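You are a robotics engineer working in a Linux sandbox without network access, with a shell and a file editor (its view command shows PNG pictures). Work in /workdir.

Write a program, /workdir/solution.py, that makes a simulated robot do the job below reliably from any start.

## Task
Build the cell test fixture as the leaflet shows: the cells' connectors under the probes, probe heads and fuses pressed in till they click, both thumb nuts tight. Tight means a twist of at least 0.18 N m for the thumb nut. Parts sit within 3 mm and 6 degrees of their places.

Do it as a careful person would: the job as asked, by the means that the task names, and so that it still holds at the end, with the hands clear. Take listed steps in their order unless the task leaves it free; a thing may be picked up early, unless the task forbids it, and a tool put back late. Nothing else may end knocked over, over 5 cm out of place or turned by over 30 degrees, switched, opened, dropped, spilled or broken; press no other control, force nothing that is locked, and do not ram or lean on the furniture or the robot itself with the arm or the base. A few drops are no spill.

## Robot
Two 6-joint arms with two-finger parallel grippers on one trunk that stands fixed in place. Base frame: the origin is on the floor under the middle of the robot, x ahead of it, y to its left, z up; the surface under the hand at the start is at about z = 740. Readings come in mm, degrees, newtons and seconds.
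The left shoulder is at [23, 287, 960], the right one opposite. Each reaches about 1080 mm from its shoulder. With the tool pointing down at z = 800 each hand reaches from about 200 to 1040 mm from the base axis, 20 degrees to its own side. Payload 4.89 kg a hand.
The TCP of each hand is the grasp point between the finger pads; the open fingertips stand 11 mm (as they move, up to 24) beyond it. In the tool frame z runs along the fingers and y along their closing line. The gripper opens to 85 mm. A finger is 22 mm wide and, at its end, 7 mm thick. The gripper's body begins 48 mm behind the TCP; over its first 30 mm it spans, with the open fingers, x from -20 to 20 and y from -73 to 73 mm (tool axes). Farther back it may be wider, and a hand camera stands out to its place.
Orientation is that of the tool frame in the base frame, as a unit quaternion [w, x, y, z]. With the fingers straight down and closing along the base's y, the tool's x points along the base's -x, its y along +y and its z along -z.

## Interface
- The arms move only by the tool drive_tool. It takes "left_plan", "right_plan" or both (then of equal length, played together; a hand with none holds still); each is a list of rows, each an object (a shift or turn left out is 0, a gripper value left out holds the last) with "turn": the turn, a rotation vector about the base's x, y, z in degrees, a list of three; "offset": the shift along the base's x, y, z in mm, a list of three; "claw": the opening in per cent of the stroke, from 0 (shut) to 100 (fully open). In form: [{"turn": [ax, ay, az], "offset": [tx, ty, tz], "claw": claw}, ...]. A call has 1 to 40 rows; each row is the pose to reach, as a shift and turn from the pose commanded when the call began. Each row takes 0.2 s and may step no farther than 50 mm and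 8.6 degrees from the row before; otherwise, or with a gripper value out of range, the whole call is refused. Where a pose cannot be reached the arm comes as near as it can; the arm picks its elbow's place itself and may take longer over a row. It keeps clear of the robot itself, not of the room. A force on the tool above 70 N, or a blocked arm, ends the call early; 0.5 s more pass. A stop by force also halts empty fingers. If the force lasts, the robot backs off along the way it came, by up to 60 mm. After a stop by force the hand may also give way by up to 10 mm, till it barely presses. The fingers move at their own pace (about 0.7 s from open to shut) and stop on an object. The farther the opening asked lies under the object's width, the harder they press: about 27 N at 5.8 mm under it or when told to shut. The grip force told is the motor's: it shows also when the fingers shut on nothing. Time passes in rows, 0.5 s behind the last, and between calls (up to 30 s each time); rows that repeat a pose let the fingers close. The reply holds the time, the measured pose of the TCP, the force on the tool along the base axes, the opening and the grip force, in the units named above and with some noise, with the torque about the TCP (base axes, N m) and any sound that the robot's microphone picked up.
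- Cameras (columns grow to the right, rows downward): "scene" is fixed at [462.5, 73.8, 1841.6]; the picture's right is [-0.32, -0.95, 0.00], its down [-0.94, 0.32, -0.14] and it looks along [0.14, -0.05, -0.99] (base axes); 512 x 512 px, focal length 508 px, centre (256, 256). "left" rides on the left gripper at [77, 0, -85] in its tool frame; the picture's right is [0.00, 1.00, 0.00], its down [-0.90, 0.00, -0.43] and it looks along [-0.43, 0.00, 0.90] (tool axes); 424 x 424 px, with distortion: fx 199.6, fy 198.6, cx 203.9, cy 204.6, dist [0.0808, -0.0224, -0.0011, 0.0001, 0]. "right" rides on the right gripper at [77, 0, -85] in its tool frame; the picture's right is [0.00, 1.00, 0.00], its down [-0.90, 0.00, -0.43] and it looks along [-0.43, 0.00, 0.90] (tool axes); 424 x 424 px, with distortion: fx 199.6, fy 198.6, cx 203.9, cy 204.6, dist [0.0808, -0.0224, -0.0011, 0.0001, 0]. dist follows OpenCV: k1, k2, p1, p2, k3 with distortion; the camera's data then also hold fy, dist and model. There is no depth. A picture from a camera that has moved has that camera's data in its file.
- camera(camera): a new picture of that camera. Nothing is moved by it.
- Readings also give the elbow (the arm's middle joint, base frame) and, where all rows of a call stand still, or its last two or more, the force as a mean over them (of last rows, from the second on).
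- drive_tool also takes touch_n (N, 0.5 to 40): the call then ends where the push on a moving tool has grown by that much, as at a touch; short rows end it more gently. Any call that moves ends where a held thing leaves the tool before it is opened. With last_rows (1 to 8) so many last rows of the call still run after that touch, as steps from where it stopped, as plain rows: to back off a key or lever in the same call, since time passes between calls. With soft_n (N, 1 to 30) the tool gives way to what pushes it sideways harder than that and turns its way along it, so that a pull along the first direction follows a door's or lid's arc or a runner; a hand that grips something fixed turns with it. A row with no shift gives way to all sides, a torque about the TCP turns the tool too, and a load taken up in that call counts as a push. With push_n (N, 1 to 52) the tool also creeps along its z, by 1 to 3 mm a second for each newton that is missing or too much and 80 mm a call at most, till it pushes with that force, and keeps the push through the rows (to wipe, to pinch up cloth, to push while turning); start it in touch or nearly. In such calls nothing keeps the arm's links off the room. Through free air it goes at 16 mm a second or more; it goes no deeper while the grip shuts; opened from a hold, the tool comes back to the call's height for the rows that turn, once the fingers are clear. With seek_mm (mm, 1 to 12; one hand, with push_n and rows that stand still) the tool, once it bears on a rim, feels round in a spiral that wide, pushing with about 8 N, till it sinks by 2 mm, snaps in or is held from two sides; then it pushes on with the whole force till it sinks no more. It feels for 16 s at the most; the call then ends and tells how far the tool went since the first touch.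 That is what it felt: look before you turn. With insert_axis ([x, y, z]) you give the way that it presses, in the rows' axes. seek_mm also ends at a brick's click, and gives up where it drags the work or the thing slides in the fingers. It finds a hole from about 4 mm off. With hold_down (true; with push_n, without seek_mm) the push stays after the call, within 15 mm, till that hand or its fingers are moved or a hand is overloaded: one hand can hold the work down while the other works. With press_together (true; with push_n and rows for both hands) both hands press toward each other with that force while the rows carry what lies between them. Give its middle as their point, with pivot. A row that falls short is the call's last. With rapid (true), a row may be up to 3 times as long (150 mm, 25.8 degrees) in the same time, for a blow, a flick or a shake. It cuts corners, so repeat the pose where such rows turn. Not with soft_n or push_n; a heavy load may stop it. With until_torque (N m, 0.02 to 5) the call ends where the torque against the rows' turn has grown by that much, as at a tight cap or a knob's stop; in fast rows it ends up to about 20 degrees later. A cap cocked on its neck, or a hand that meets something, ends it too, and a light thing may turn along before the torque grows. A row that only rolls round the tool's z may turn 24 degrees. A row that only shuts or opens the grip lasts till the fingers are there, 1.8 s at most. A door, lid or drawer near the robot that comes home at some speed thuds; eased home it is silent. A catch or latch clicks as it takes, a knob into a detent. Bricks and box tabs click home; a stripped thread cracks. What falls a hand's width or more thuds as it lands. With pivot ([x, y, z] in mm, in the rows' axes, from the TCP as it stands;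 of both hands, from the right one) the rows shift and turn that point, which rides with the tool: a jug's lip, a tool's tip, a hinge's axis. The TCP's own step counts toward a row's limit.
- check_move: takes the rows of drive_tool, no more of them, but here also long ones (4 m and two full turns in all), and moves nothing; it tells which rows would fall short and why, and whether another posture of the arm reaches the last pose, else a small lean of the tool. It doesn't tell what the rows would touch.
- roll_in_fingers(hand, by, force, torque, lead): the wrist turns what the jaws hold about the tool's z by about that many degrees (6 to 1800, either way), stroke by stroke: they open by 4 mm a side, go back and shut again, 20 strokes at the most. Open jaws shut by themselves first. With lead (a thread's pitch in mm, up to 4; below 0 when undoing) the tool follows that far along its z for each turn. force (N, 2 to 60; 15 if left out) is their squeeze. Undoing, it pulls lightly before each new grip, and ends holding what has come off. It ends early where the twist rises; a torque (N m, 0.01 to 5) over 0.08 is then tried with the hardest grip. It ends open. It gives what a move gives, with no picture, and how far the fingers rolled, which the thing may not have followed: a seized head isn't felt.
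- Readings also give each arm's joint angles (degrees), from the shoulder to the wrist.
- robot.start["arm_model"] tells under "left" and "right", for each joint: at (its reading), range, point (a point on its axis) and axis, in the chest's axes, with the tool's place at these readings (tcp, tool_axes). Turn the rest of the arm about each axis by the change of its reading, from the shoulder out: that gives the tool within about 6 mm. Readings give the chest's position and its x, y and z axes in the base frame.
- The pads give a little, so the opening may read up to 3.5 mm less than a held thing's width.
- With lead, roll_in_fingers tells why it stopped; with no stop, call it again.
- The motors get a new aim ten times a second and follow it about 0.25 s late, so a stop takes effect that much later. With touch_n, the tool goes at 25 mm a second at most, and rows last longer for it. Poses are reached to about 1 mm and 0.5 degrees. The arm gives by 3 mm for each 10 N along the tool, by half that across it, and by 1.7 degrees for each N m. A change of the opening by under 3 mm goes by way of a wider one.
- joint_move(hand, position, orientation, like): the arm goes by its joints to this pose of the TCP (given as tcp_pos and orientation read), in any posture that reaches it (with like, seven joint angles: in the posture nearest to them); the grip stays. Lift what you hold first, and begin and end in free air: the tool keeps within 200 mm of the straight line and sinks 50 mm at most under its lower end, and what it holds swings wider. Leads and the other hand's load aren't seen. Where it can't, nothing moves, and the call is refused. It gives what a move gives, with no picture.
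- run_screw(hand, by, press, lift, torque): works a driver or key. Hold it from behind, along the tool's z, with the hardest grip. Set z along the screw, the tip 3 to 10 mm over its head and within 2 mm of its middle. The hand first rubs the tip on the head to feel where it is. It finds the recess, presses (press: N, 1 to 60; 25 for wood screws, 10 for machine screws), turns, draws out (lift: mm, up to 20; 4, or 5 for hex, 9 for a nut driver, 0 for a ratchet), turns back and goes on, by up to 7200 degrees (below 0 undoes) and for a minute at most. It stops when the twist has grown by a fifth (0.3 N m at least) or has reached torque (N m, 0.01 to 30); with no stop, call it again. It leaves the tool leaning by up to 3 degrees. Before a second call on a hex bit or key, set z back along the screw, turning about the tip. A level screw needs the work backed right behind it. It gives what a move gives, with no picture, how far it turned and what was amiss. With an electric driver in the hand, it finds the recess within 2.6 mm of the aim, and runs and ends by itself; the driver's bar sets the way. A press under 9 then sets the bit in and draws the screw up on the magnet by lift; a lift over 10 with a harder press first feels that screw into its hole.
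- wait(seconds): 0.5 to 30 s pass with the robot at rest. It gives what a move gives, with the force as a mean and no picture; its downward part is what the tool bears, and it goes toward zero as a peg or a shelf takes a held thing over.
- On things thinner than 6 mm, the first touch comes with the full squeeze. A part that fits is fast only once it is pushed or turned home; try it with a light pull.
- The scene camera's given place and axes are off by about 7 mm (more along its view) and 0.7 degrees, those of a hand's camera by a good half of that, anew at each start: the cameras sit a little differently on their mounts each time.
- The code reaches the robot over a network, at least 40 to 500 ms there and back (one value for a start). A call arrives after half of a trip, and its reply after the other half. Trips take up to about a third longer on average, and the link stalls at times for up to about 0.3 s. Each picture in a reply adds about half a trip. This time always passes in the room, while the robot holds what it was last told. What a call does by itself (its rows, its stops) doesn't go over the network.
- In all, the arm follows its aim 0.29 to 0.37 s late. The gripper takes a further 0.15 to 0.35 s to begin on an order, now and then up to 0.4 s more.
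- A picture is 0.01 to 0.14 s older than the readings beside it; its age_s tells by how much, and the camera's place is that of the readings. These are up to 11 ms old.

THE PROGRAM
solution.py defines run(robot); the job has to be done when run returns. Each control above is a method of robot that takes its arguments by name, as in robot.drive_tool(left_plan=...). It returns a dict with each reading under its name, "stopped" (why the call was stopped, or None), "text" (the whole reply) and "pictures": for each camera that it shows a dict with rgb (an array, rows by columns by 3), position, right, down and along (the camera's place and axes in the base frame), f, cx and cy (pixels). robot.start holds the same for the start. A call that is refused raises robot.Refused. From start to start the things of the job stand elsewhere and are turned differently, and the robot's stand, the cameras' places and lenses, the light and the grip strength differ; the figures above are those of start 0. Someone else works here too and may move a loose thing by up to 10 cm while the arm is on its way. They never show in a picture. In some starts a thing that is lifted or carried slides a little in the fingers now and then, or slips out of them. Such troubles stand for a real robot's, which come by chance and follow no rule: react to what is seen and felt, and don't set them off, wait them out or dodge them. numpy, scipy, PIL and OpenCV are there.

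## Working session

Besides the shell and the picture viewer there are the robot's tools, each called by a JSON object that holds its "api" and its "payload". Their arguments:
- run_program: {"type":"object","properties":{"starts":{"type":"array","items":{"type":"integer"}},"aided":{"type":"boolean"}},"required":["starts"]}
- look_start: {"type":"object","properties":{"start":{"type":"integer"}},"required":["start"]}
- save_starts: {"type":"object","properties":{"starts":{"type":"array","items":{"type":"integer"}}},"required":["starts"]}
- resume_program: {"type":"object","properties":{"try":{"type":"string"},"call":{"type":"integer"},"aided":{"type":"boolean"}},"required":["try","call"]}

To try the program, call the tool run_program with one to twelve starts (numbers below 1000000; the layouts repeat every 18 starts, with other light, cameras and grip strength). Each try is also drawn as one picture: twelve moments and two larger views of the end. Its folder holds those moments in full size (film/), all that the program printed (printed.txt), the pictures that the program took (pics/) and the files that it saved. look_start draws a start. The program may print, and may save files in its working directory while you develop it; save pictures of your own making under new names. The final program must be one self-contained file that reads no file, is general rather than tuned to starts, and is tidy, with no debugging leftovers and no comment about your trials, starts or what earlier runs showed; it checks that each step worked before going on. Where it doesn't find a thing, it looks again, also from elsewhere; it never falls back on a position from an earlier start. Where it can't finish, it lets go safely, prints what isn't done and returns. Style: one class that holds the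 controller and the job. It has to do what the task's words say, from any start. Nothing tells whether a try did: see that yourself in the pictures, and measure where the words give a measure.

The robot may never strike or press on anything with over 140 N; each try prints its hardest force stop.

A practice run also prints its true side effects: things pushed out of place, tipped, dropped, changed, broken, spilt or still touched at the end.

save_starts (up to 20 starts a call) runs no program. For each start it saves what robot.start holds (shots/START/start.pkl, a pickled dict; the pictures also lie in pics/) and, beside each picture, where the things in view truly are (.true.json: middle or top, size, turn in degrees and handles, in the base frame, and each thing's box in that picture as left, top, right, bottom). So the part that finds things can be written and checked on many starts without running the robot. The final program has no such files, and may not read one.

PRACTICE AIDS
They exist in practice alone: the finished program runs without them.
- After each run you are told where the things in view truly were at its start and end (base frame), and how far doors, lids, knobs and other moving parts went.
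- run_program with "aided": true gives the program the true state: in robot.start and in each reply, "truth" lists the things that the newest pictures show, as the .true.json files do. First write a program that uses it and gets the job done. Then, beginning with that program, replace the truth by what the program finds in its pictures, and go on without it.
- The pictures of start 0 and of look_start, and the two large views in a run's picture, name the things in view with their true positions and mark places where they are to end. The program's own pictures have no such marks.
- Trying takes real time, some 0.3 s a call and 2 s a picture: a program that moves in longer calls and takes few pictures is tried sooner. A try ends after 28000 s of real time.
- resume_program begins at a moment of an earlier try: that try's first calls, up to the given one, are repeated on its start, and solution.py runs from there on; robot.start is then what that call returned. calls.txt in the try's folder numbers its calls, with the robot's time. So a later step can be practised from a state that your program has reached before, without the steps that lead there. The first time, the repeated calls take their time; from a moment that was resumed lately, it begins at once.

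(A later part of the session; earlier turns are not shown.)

```bash
cd /workdir && cat src/a_geometry.py src/b_parts.py
```

```text
"""Builds the cell test fixture with two arms, guided by their hand cameras and force readings.

Lengths are in mm and angles in degrees. A pose is a 4 x 4 matrix. A thing's own frame has its
origin in the middle of its underside.
"""
from collections import namedtuple
from functools import cache
from itertools import product
from types import SimpleNamespace

import cv2
import numpy as np
from scipy.ndimage import map_coordinates
from scipy.spatial.transform import Rotation

# ---------------------------------------------------------------- poses


def shift(x=0.0, y=0.0, z=0.0):
    pose = np.eye(4)
    pose[:3, 3] = x, y, z
    return pose


def turn(x=0.0, y=0.0, z=0.0):
    pose = np.eye(4)
    pose[:3, :3] = cv2.Rodrigues(np.radians([x, y, z], dtype=float))[0]
    return pose


def motion(values):
    return shift(*values[:3]) @ turn(*values[3:6])


def inverse(pose):
    return np.linalg.inv(pose)


def carry(pose, points):
    return np.asarray(points) @ pose[:3, :3].T + pose[:3, 3]


def turn_between(start, end):
    return Rotation.from_matrix(end[:3, :3] @ start[:3, :3].T).as_rotvec(degrees=True)


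def between(start, end, share):
    pose = turn(*share * turn_between(start, end)) @ start
    pose[:3, 3] = start[:3, 3] + share * (end - start)[:3, 3]
    return pose


def yaw_of(pose):
    return np.degrees(np.arctan2(pose[1, 0], pose[0, 0]))


def tilt_of(axis):
    return np.degrees(np.arccos(np.clip(axis[2], -1, 1)))


def length(vector):
    return np.linalg.norm(vector, axis=-1)


def wrapped(angle):
    return (angle + 180.0) % 360.0 - 180.0


# ---------------------------------------------------------------- shapes
# A shape is a list of upright blocks. A block with no height is a mark on a surface.

Block = namedtuple("Block", "round x y wide deep foot top tone")


def box(x, y, wide, deep, foot, top, tone=None):
    return Block(False, x, y, wide, deep, foot, top, tone)


def disc(x, y, across, foot, top, tone=None):
    return Block(True, x, y, across, across, foot, top, tone)


def solids(blocks):
    return [block for block in blocks if block.top > block.foot]


def skin(block, step):
    """Points all over a block's surface, at most step apart."""
    size = np.array([block.wide, block.deep, block.top - block.foot])
    counts = np.maximum(np.ceil(size / step).astype(int) + 1, [5, 5, 2] if block.round else 2)
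    unit = np.array(list(product(*(np.linspace(-1, 1, count) for count in counts))))
    unit = unit[np.abs(unit).max(1) == 1]
    if block.round:
        flat = unit[:, :2]
        flat *= (np.abs(flat).max(1) / np.maximum(length(flat), 1e-9))[:, None]
    return unit * size / 2 + [block.x, block.y, (block.top + block.foot) / 2]


@cache
def hull(block):
    return skin(block, 60)


def distance(blocks, points):
    """How near the points come to a shape; below zero where one lies inside."""
    nearest = np.inf
    for block in solids(blocks):
        half = np.array([block.wide, block.deep, block.top - block.foot]) / 2
        offset = np.abs(points - [block.x, block.y, (block.top + block.foot) / 2])
        if block.round:
            offset[:, 0], offset[:, 1] = length(offset[:, :2]), 0
        beyond = offset - half
        gaps = length(np.maximum(beyond, 0)) + np.minimum(beyond.max(1), 0)
        nearest = gaps.min(initial=nearest)
    return nearest


def joined(pairs):
    return tuple(np.concatenate(column) for column in zip(*pairs))


def line(start, end, step):
    """Points along a straight edge, clear of its ends, and the way that it runs at each."""
    span = length(end - start)
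    count = max(1, int((span - 1.5) / step))
    share = (0.75 + (np.arange(count) + 0.5) / count * (span - 1.5)) / span
    return start + share[:, None] * (end - start), np.tile((end - start) / span, (count, 1))


def rim(block, z, step):
    """Points round a block at height z, and the way that the edge runs at each."""
    a, b = block.wide / 2, block.deep / 2
    if block.round:
        angle = np.linspace(0, 2 * np.pi, max(12, int(2 * np.pi * a / step)), endpoint=False)
        flat = a * np.c_[np.cos(angle), np.sin(angle)]
        ways = np.c_[-np.sin(angle), np.cos(angle), 0 * angle]
        return np.c_[flat + [block.x, block.y], 0 * angle + z], ways
    corners = np.array([[-a, -b, 0], [a, -b, 0], [a, b, 0], [-a, b, 0]]) + [block.x, block.y, z]
    return joined(line(p, q, step) for p, q in zip(corners, np.roll(corners, -1, 0)))


def hidden(points, eye, blocks, margin):
    """Which points lie behind one of the blocks, these grown by margin, as seen from eye."""
    ray = eye - points
    ray[np.abs(ray) < 1e-9] = 1e-9
    result = np.zeros(len(points), bool)
    for block in solids(blocks):
        half = np.array([block.wide, block.deep, block.top - block.foot]) / 2 + margin
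        start = points - [block.x, block.y, (block.top + block.foot) / 2]
        one, two = (-half - start) / ray, (half - start) / ray
        enter, leave = np.minimum(one, two), np.maximum(one, two)
        if block.round:
            square = (ray[:, :2] ** 2).sum(1)
            middle = -(ray[:, :2] * start[:, :2]).sum(1) / square
            inside = middle ** 2 - ((start[:, :2] ** 2).sum(1) - half[0] ** 2) / square
            span = np.sign(inside) * np.sqrt(np.abs(inside))
            enter[:, :2], leave[:, :2] = (middle - span)[:, None], (middle + span)[:, None]
        result |= np.maximum(enter.max(1), 0) < np.minimum(leave.min(1), 1)
    return result


def top_edges(blocks, _eye, step):
    return joined(rim(block, block.top, step) for block in blocks)


def outline_edges(blocks, eye, step):
    """The edges that bound a shape as seen from eye, and those of its marks."""
    found = []
    for block in solids(blocks):
        found += [rim(block, block.top, step), rim(block, block.foot, step)]
        if block.round:
            away = eye[:2] - [block.x, block.y]
            spread = np.arccos(min(1.0, block.wide / 2 / max(length(away), 1e-6)))
            angle = np.arctan2(away[1], away[0]) + np.array([spread, -spread])
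            uprights = block.wide / 2 * np.c_[np.cos(angle), np.sin(angle)]
        else:
            uprights = np.array(list(product((-0.5, 0.5), repeat=2))) * [block.wide, block.deep]
        for x, y in uprights + [block.x, block.y]:
            found.append(line(np.array([x, y, block.foot]), np.array([x, y, block.top]), step))
    points, ways = joined(found)
    aside = np.cross(points - eye, ways)
    aside *= 0.2 / np.maximum(length(aside), 1e-9)[:, None]
    inner = [hidden(eye + 2 * (points + side * aside - eye), eye, blocks, 0) for side in (1, -1)]
    bounding = ~(inner[0] & inner[1])
    marks = [rim(block, block.top, step) for block in blocks if block.top == block.foot]
    return joined([(points[bounding], ways[bounding]), *marks])
# ---------------------------------------------------------------- the fixture and its parts

PLATE = 18.0
POST_X, POST_Y, POST_TOP = 90.0, 42.5, 72.0
WINDOW_X = 34.0
SOCKET_XS, SOCKET_Y, SOCKET_TOP = (40.0, 82.0), -44.5, 33.0
NEST_FLOOR = 9.0
CELL_REST_X, CELL_REST_TOP = 43.0, 14.0
SIGNS = (1, -1)


def make_kind(name, blocks, symmetry, grips=(), low=1.5, by_outline=False):
    """A kind of thing.

    symmetry: the turn after which it looks the same, 0 if it is round.
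    grips: for each axis that the fingers may close along, (its direction, the width there).
    low: how far above its underside the fingertips have to stay.
    by_outline: whether its flanks look like its top, so that its outline is what can be measured.
    """
    body = np.concatenate([skin(block, 6) for block in solids(blocks)])
    return SimpleNamespace(
        name=name, blocks=blocks, symmetry=symmetry, grips=grips, low=low, by_outline=by_outline,
        body=body, height=body[:, 2].max(), radius=length(body[:, :2]).max())


def nest_kind(name, deep, hole_y, tone):
    wide, wall, corner, top = 48.6, 3.3, 17, 14
    blocks = [box(0, 0, wide, deep, 0, NEST_FLOOR, tone)]
    for end in SIGNS:
        blocks += [box(0, end * (deep - wall) / 2, wide, wall, NEST_FLOOR, top, tone),
                   disc(0, end * hole_y, 6.5, NEST_FLOOR, NEST_FLOOR)]
        blocks += [box(side * (wide - wall) / 2, end * (deep - corner) / 2, wall, corner,
                       NEST_FLOOR, top, tone) for side in SIGNS]
    return make_kind(name, blocks, 180, [(0, wide)])


def cell_kind(name, long, wide):
    blocks = [box(0, 0, long, wide, 0, 5, "foil"),
              box(long / 2 - 28.8, 8, 21.4, 13.5, 5, 5, "label"),
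              box(long / 2 - 11, -12, 7, 7, 5, 5, "brass")]
    return make_kind(name, blocks, 360, [(90, wide)], low=0, by_outline=True)


def fuse_kind(tone):
    blocks = [box(0, 0, 26, 12, 12, 30, tone), box(0, 0, 20, 8, 0, 12, tone)]
    return make_kind(tone + " fuse", blocks, 180, [(90, 12), (0, 26)], low=13.5, by_outline=True)


BASE = make_kind("base", [
    box(0, 0, 219.6, 134.7, 0, PLATE, "brown"),
    box(-50, -58.5, 95.6, 12.3, PLATE, PLATE, "white"),
    box(61, -47.5, 86, 30, PLATE, SOCKET_TOP, "dark"),
    *(box(x, SOCKET_Y, 20.8, 8.8, SOCKET_TOP, SOCKET_TOP) for x in SOCKET_XS),
    *(box(x, -58.1, 24.2, 8.3, SOCKET_TOP, SOCKET_TOP, tone)
      for x, tone in zip(SOCKET_XS, ("red", "yellow"))),
    *(disc(side * POST_X, POST_Y, 4, PLATE, POST_TOP) for side in SIGNS),
    *(disc(x, y, 3, PLATE, 24.7) for x, y in ((-45, 39.5), (-45, -20.5), (22.6, 39.5), (22.6, 9.5))),
], 360)
LONG_NEST = nest_kind("long nest", 99.6, 30, "white")
SHORT_NEST = nest_kind("short nest", 69.4, 15, "violet")
LONG_CELL = cell_kind("long cell", 88, 37)
SHORT_CELL = cell_kind("short cell", 58, 38)
SLEEVE = make_kind("sleeve", [disc(0, 0, 18, 0, 26, "brass"), disc(0, 0, 8.6, 26, 26, "bore")],
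                   0, [(90, 18)], by_outline=True)
BAR = make_kind("bar", [
    box(0, 0, 208.2, 28.3, 0, 10, "white"), box(0, 0, 25, 21, 10, 18, "dark"),
    *(disc(side * POST_X, 0, 8.7, 10, 10) for side in SIGNS),
    *(box(side * WINDOW_X, 0, 18.5, 13, 10, 10, "gap") for side in SIGNS),
], 180, [(90, 28)])
HEAD = make_kind("probe head", [
    box(0, 0, 26, 20, 22, 38, "green"), box(0, 0, 17.5, 12, 5, 22, "green"), box(0, 0, 6, 2, 0, 5),
], 180, [(90, 20), (0, 26)], low=23.5, by_outline=True)
BUSH = make_kind("bush", [disc(0, 0, 22, 0, 10, "white"), disc(0, 0, 8.6, 10, 10, "gap")],
                 0, [(90, 22)])
NUT = make_kind("thumb nut", [disc(0, 0, 28, 9, 21, "dark"), disc(0, 0, 17, 0, 9, "dark")],
                0, [(90, 28)], by_outline=True)
RED_FUSE, YELLOW_FUSE = fuse_kind("red"), fuse_kind("yellow")
HOLDER = make_kind("parts holder", [
    box(0, 0, 210, 44, 0, 26, "white"),
    *(box(x, 0, 19, 14, 26, 26, "gap") for x in (-75, 25)),
    *(box(x, 0, 21, 9, 26, 26, "gap") for x in (-25, 75)),
], 360)
CELL_REST = make_kind("cell rest", [
    box(0, 0, 170, 100, 0, 4, "white"),
    box(CELL_REST_X, 0, 37, 88, 4, 4, "foil"), box(-CELL_REST_X, 0, 38, 58, 4, 4, "foil"),
], 360)
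LEAFLET = make_kind("leaflet", [
    box(40, 0, 80, 420, 0, 0, "paper"), box(45, -135, 50, 90, 0, 0, "brown"),
    box(100, 0, 40, 440, 0, 0, "any"),
    *(box((193 + x) / 2, 0, 193 - x, 420, x * 1.73, x * 1.73 + 26.5) for x in np.arange(10) * 15.3),
], 360)

# ---------------------------------------------------------------- the hands

DOWN = turn(y=180)
PAD_HALF = 11.0


def fingertip(opening):
    """How far the fingertips stand beyond the TCP at this opening."""
    return np.interp(opening, [0, 12, 28, 48, 66, 85], [23.8, 24.2, 23.8, 21.1, 17.2, 10.6])


def hand_shape(opening):
    """The gripper in its tool frame, without the camera."""
    tip, half = fingertip(opening), opening / 2
    blocks = [disc(0, 0, 76, -135, -68)]
    for side in SIGNS:
        for wide, inner, outer, start, end in (
                (22, half, half + 7.5, 0, 19), (22, half, half + 13, 19, 38),
                (28, half, half + 22, 36, 44), (28, half, half + 31, 44, 62),
                (40, half - 4, half + 12, 40, 62), (40, 0, half / 2 + 45, 62, 100)):
            blocks.append(box(0, side * (inner + outer) / 2, wide, outer - inner,
                              tip - end, tip - start))
    return blocks


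CAMERA_SHAPE = [box(66, 0, 76, 50, -125, -68), disc(0, 0, 100, -290, -130)]
```

```bash
cd /workdir && cat src/c_vision.py src/d_arms.py
```

```text
# ---------------------------------------------------------------- pictures

SWATCHES = {"table": (52, 103, 155), "violet": (62, 106, 196), "brown": (150, 108, 73),
            "green": (77, 168, 102), "red": (208, 68, 66), "gold": (230, 200, 75),
            "straw": (250, 232, 130), "white": (150, 150, 150)}
BLENDS = {"yellow": {"gold": 1, "straw": 1}, "brass": {"yellow": 1, "brown": 1, "white": 0.3},
          "bore": {"brown": 1, "dark": 1}}
UNSEEN = 0.3


def chroma(colours):
    logs = np.log(colours / colours.mean(-1, keepdims=True) + 0.1)
    return logs - logs.mean(-1, keepdims=True)


def tones_of(rgb):
    """Each pixel's share in each tone, with the table's blue as the measure of light and cast."""
    rgb = cv2.GaussianBlur(rgb, (0, 0), 0.6) + 1
    red, green, blue = np.moveaxis(rgb, -1, 0)
    table = rgb[(blue > 1.25 * green) & (green > 1.4 * red) & (blue > 60)]
    if len(table) > 3000:
        rgb = rgb * SWATCHES["table"] / np.median(table, 0)
    swatches = chroma(np.array(list(SWATCHES.values())) + 4.0)
    apart = ((chroma(rgb + 4)[..., None, :] - swatches) ** 2).sum(-1)
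    shares = np.exp((apart.min(-1, keepdims=True) - apart) / 0.008)
    tones = dict(zip(SWATCHES, np.moveaxis(shares / shares.sum(-1, keepdims=True), -1, 0)))
    grey, brightness = tones["white"], rgb.mean(-1)
    tones["white"] = grey * np.interp(brightness, [105, 135], [0, 1])
    tones["dark"] = grey * np.interp(brightness, [105, 135], [1, 0])
    tones["foil"] = grey * np.interp(brightness, [90, 220], [1, 0])
    tones["label"] = grey - tones["foil"]
    tones["paper"] = 1 - tones["table"]
    for name, blend in BLENDS.items():
        tones[name] = sum(share * tones[tone] for tone, share in blend.items())
    return {name: shares.astype(np.float32) for name, shares in tones.items()}


def make_view(picture, mount, blockers):
    """A picture with its camera. mount corrects the camera's given pose; blockers hide things."""
    given = np.eye(4)
    axes = np.array([picture["right"], picture["down"], picture["along"]], float).T
    given[:3, :3], given[:3, 3] = Rotation.from_matrix(axes).as_matrix(), picture["position"]
    rgb = np.asarray(picture["rgb"], np.float32)
    return SimpleNamespace(
        rgb=rgb, tones=tones_of(rgb), given=given, mount=mount, blockers=blockers,
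        focal=np.array([picture["f"], picture.get("fy", picture["f"])]),
        centre=np.array([picture["cx"], picture["cy"]]), dist=picture.get("dist", np.zeros(5)))


def camera_pose(view, mount=None):
    return view.given @ motion(view.mount if mount is None else mount)


def project(view, points, mount=None):
    local = carry(inverse(camera_pose(view, mount)), points)
    depth = np.maximum(local[..., 2], 1.0)
    a, b = np.clip(local[..., 0] / depth, -1.5, 1.5), np.clip(local[..., 1] / depth, -1.5, 1.5)
    k1, k2, p1, p2 = view.dist[:4]
    square = a * a + b * b
    scale = 1 + k1 * square + k2 * square * square
    return view.centre + view.focal * np.stack(
        [a * scale + 2 * p1 * a * b + p2 * (square + 2 * a * a),
         b * scale + 2 * p2 * a * b + p1 * (square + 2 * b * b)], -1)


def fill(canvas, pixels, value):
    outline = cv2.convexHull(np.round(pixels * 16).astype(np.int32))
    cv2.fillConvexPoly(canvas, outline, value, shift=4)


def free_pixels(view, blockers):
    """The part of a picture that neither the hand nor one of the blockers covers."""
    free = np.ones(view.rgb.shape[:2], np.float32)
    for blocks, pose in [*view.blockers, *blockers]:
        for block in solids(blocks):
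            fill(free, project(view, carry(pose, hull(block))), 0)
    return cv2.erode(free, np.ones((3, 3)))


# ---------------------------------------------------------------- finding things by their tones


def ground(views, tones, blockers, middle, span, pitch):
    """Maps of the tones on a level square round middle, as the steepest views show them."""
    half = int(span / pitch / 8 + 1) * 8
    spots, coarse = (np.dstack([*np.meshgrid(steps, steps), np.zeros((len(steps),) * 2)]) + middle
                     for steps in (np.arange(0.5 - half, half) * pitch,
                                   np.arange(4 - half, half, 8) * pitch))
    total = np.full(spots.shape[:2], 1e-6, np.float32)
    maps = {tone: UNSEEN * total for tone in tones}
    for view in views:
        away = coarse - camera_pose(view)[:3, 3]
        pixels, weight = (cv2.resize(values.astype(np.float32), total.shape) for values in
                          (project(view, coarse), (away[..., 2] / length(away)) ** 8))
        weight *= cv2.remap(free_pixels(view, blockers), pixels, None, cv2.INTER_NEAREST)
        total += weight
        for tone in tones:
            maps[tone] += weight * cv2.remap(view.tones[tone], pixels, None, cv2.INTER_LINEAR)
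    return spots, {tone: shares / total for tone, shares in maps.items()}


def table_outline(views, middle, span):
    """The corners of the table top, as far as the views show it."""
    spots, maps = ground(views, ["table"], [], middle, span, 4)
    blue = cv2.erode((maps["table"] > 0.7).astype(np.uint8), np.ones((5, 5)))
    _, labels, sizes, _ = cv2.connectedComponentsWithStats(blue)
    largest = labels == 1 + sizes[1:, cv2.CC_STAT_AREA].argmax()
    return cv2.convexHull(spots[largest][:, :2].astype(np.float32))[:, 0]


def stencils(kind, pose, eye, pitch):
    """For each tone, the weights that score a thing at this pose on the level z = 0.

    Its own tones count for it, and its main tone counts against it just outside its outline.
    """
    blocks = [block for block in kind.blocks if block.tone]
    tones = list(dict.fromkeys(block.tone for block in blocks))
    bodies = [carry(pose, hull(block)) for block in blocks]
    shadows = [(eye + (body - eye) * eye[2] / (eye[2] - body[:, 2:]))[:, :2] for body in bodies]
    fine, band = pitch / 3, max(5.5, kind.radius / 20)
    half = int((max(np.abs(shadow).max() for shadow in shadows) + band + 4) / pitch)
    size = 2 * half + 1
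    labels = np.full((3 * size,) * 2, 255, np.uint8)
    for index in np.argsort([body[:, 2].max() + 0.01 * number * pose[2, 2]
                             for number, body in enumerate(bodies)]):
        fill(labels, shadows[index] / fine + 3 * half + 1, tones.index(blocks[index].tone))
    areas = {tone: labels == index for index, tone in enumerate(tones)}
    bare = labels == 255
    outside = cv2.distanceTransform(np.uint8(bare | areas.pop("any", False)), cv2.DIST_L2, 3) * fine
    against = bare & (outside > 1.5) & (outside < 1.5 + band) | areas.pop("gap", False)
    weights = {tone: area / np.sqrt(area.sum() + 1) for tone, area in areas.items()}
    total = sum(weight.sum() for weight in weights.values())
    weights[tones[0]] -= against * weights[tones[0]].sum() / against.sum()
    return {tone: 9 * cv2.resize(weight / total, (size, size), interpolation=cv2.INTER_AREA)
            for tone, weight in weights.items()}


def search(kind, stance, views, blockers, middle, span, outline, yaws=None):
    """The best score (1 at most) and pose of a thing within span of middle and in the outline.

    stance is how it rests, as its pose on the level of middle when it is not turned.
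    """
    pitch = max(1.0, span / 270, np.sqrt(kind.radius * span) / 55)
    if yaws is None:
        period = kind.symmetry if stance[2, 2] > 0.9 else 360
        yaws = np.arange(0, max(period, 1), min(15, 90 * pitch / kind.radius))
    level = middle + [0, 0, carry(stance, hull(kind.blocks[0]))[:, 2].max()]
    eye = camera_pose(views[0])[:3, 3] - level if len(views) == 1 else np.array([0, 0, 1e4])
    tones = {block.tone for block in kind.blocks} - {None, "gap", "any"}
    spots, maps = ground(views, tones, blockers, level, span + min(kind.radius, 120) + 10, pitch)
    allowed = np.zeros(spots.shape[:2], np.uint8)
    fill(allowed, (outline - spots[0, 0, :2]) / pitch, 1)
    barred = (allowed == 0) | (np.abs(spots - level).max(-1) > span)
    best = -np.inf, None
    for yaw in yaws:
        pose = shift(z=middle[2] - level[2]) @ turn(z=yaw) @ stance
        scores = sum(cv2.filter2D(maps[tone], -1, weights)
                     for tone, weights in stencils(kind, pose, eye, pitch).items())
        scores[barred] = -1
        place = np.unravel_index(scores.argmax(), scores.shape)
        if scores[place] > best[0]:
            best = scores[place], shift(*spots[place]) @ pose
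    return best


# ---------------------------------------------------------------- measuring things by their edges


def trace(view, kind, pose, reach, blockers):
    """Looks for a thing's edges within reach pixels of where they are expected."""
    eye = camera_pose(view)[:3, 3]
    own_eye = carry(inverse(pose), eye)
    step = max(1.0, 2 * length(own_eye) / view.focal[0])
    points, ways = (outline_edges if kind.by_outline else top_edges)(kind.blocks, own_eye, step)
    placed = carry(pose, points)
    pixels = project(view, placed)
    seen = ~hidden(points, own_eye, kind.blocks, -0.05)
    seen &= ((pixels > reach + 3) & (pixels < view.rgb.shape[0] - reach - 4)).all(1)
    for blocks, where in [*view.blockers, *blockers]:
        back = inverse(where)
        seen &= ~hidden(carry(back, placed), carry(back, eye), blocks, 0.5)
    along = project(view, carry(pose, points + 0.1 * ways)) - pixels
    seen &= length(along) > 0.03 * view.focal[0] / length(placed - eye)
    points, pixels, along = points[seen], pixels[seen], along[seen]
    normals = along[:, ::-1] * [1, -1] / length(along)[:, None]
    steps = np.arange(-reach - 1, reach + 1.01, 0.25)
    spots = pixels[:, None] + steps[:, None] * normals[:, None]
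    colours = np.stack([map_coordinates(view.rgb[..., channel], spots.T[::-1], order=1).T
                        for channel in range(3)], -1)
    slope = length(colours[:, 6:] - colours[:, :-6]) / 1.5
    before, middle, after = slope[:, :-2], slope[:, 1:-1], slope[:, 2:]
    offsets = steps[4:-4]
    merit = np.where((middle >= before) & (middle > after) & (middle > 6),
                     np.sqrt(middle) * np.exp(-(offsets / reach) ** 2), 0)
    best = np.arange(len(points)), merit.argmax(1)
    bend = np.minimum(before[best] - 2 * middle[best] + after[best], -1e-6)
    offset = offsets[best[1]] + 0.125 * (before[best] - after[best]) / bend
    met = merit[best] > 0
    return SimpleNamespace(
        view=view, sought=len(points), points=points[met], normals=normals[met],
        pixels=(pixels + offset[:, None] * normals)[met],
        weights=np.minimum(middle[best] / 40, 1)[met])


def misses(traced, pose, mount=None):
    """How many pixels each traced edge point lies from the thing at this pose."""
    expected = project(traced.view, carry(pose, traced.points), mount)
    return ((expected - traced.pixels) * traced.normals).sum(1)


def slopes(function, values):
    """A function's result and its Jacobian at values."""
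    result = function(values)
    return result, np.array([(function(values + nudge) - result) / 1e-3
                             for nudge in 1e-3 * np.eye(len(values))]).T


def fit(kind, pose, views, blockers, spread, reaches=(4, 3, 2, 1.5), axes=np.eye(4)):
    """Moves a pose till the thing's edges lie on those seen; also gives the share that does.

    spread is how far it may be off: three shifts and three turns, along the given axes.
    """
    frame = axes.copy()
    frame[:3, 3] = carry(pose, [0, 0, kind.height / 2])
    own = inverse(frame) @ pose
    doubt = np.diag(1 / np.square(np.maximum(spread, 1e-3)))
    change = np.zeros(6)
    for reach in reaches:
        traces = [trace(view, kind, frame @ motion(change) @ own, reach, blockers) for view in views]
        for _ in range(3):
            errors, jacobian = slopes(lambda values: np.concatenate(
                [misses(traced, frame @ motion(values) @ own) for traced in traces]), change)
            weights = np.concatenate([traced.weights for traced in traces])
            weighted = jacobian.T * weights / (1 + (4 * errors / reach) ** 2)
            change -= np.linalg.solve(weighted @ jacobian + doubt, weighted @ errors + doubt @ change)
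    support = np.sum(np.abs(errors) < 0.8) / max(sum(traced.sought for traced in traces), 20)
    return frame @ motion(change) @ own, support


def fit_mount(things, views):
    """Corrects the mount that the views share by things that lie flat on known levels."""
    mount = views[0].mount
    for reach in (9, 7, 5, 4, 3, 2, 2, 1.5):
        traces = [[trace(view, thing.kind, thing.pose, reach, shapes_of(things, thing))
                   for view in views] for thing in things]
        for _ in range(3):
            doubt = 1 / np.square([4, 4, 4, 0.5, 0.5, 0.5] + [10, 10, 5] * len(things))
            normal, gradient = np.diag(doubt), doubt * np.pad(mount, (0, 3 * len(things)))
            for index, thing in enumerate(things):
                errors, jacobian = slopes(lambda values: np.concatenate(
                    [misses(traced, slid(thing.pose, values[6:]), values[:6])
                     for traced in traces[index]]), np.pad(mount, (0, 3)))
                weights = np.concatenate([traced.weights for traced in traces[index]])
                weighted = jacobian.T * weights / (1 + (4 * errors / reach) ** 2)
                unknowns = np.r_[:6, 6 + 3 * index:9 + 3 * index]
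                normal[np.ix_(unknowns, unknowns)] += weighted @ jacobian
                gradient[unknowns] += weighted @ errors
            change = -np.linalg.solve(normal, gradient)
            mount += change[:6]
            for thing, values in zip(things, change[6:].reshape(-1, 3)):
                thing.pose = slid(thing.pose, values)


def slid(pose, values):
    return pose @ shift(*values[:2]) @ turn(z=values[2])


def shapes_of(things, *but):
    return [(thing.kind.blocks, thing.pose) for thing in things
            if thing.pose is not None and not any(thing is other for other in but)]
# ---------------------------------------------------------------- the arms

SIDES = {"left": 1, "right": -1}
ARM_REACH, WRIST_ASIDE, WRIST_LINK, TOOL_LENGTH, JOINT_RADIUS = 805.0, 134.0, 100.0, 242.0, 62.0


def arm_at(shoulder, side, pose):
    """How the arm stands for a tool pose: its heading, its spare reach and its wrist's joints."""
    centre = pose[:3, 3] - TOOL_LENGTH * pose[:3, 2]
    out = centre - shoulder
    aside = np.arcsin(min(1.0, WRIST_ASIDE / length(out[:2])))
    heading = np.arctan2(out[1], out[0]) + side * aside
    across = np.array([-np.sin(heading), np.cos(heading), 0])
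    link = np.cross(pose[:3, 2], across)
    first = centre - WRIST_LINK * link / length(link)
    forearm = first + side * WRIST_ASIDE * across
    return SimpleNamespace(heading=np.degrees(heading), joints=np.array([centre, first, forearm]),
                           spare=ARM_REACH - length(forearm - shoulder))


def coordinates(pose, heading):
    """A tool pose as place, lean and spin, the spin within half a turn of the arm's heading."""
    lean = np.cross([0, 0, -1], pose[:3, 2])
    lean *= tilt_of(-pose[:3, 2]) / max(length(lean), 1e-9)
    spin = yaw_of(turn(*-lean) @ pose @ DOWN)
    return np.r_[pose[:3, 3], lean[:2], heading + wrapped(spin - heading)]


def tool_pose(values):
    return shift(*values[:3]) @ turn(*values[3:5]) @ turn(z=values[5]) @ DOWN


def alike(kind, pose):
    """The poses that differ from this one only by the thing's symmetry."""
    return [pose @ turn(z=yaw) for yaw in range(0, 360, kind.symmetry or 30)]


def grasp_on(kind, direction, width, angle, poses):
    """The tool's pose in a part's frame, as deep as the floor under each of its poses allows.

    The fingers close along direction, and lean by angle about that line.
    """
    block = kind.blocks[0]
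    middle = np.array([0, 0, block.top - min(8, (block.top - block.foot) / 2)])
    axes = turn(z=direction - 90) @ turn(y=angle) @ DOWN
    ups = [pose[2, :3] for pose in poses]
    aside = np.clip(12 * np.mean(ups, 0) @ axes[:3, 0], -6, 6)
    depth = 6.0
    for up in ups:
        floor = kind.low if up[2] > 0.9 else (kind.body @ up).min() + 1.5
        slope = up @ axes[:3, 0]
        room = up @ middle + aside * slope - PAD_HALF * abs(slope) - floor
        depth = min(depth, room / max(-up @ axes[:3, 2], 0.1))
    return shift(*middle) @ axes @ shift(aside, 0, depth - fingertip(width))
```

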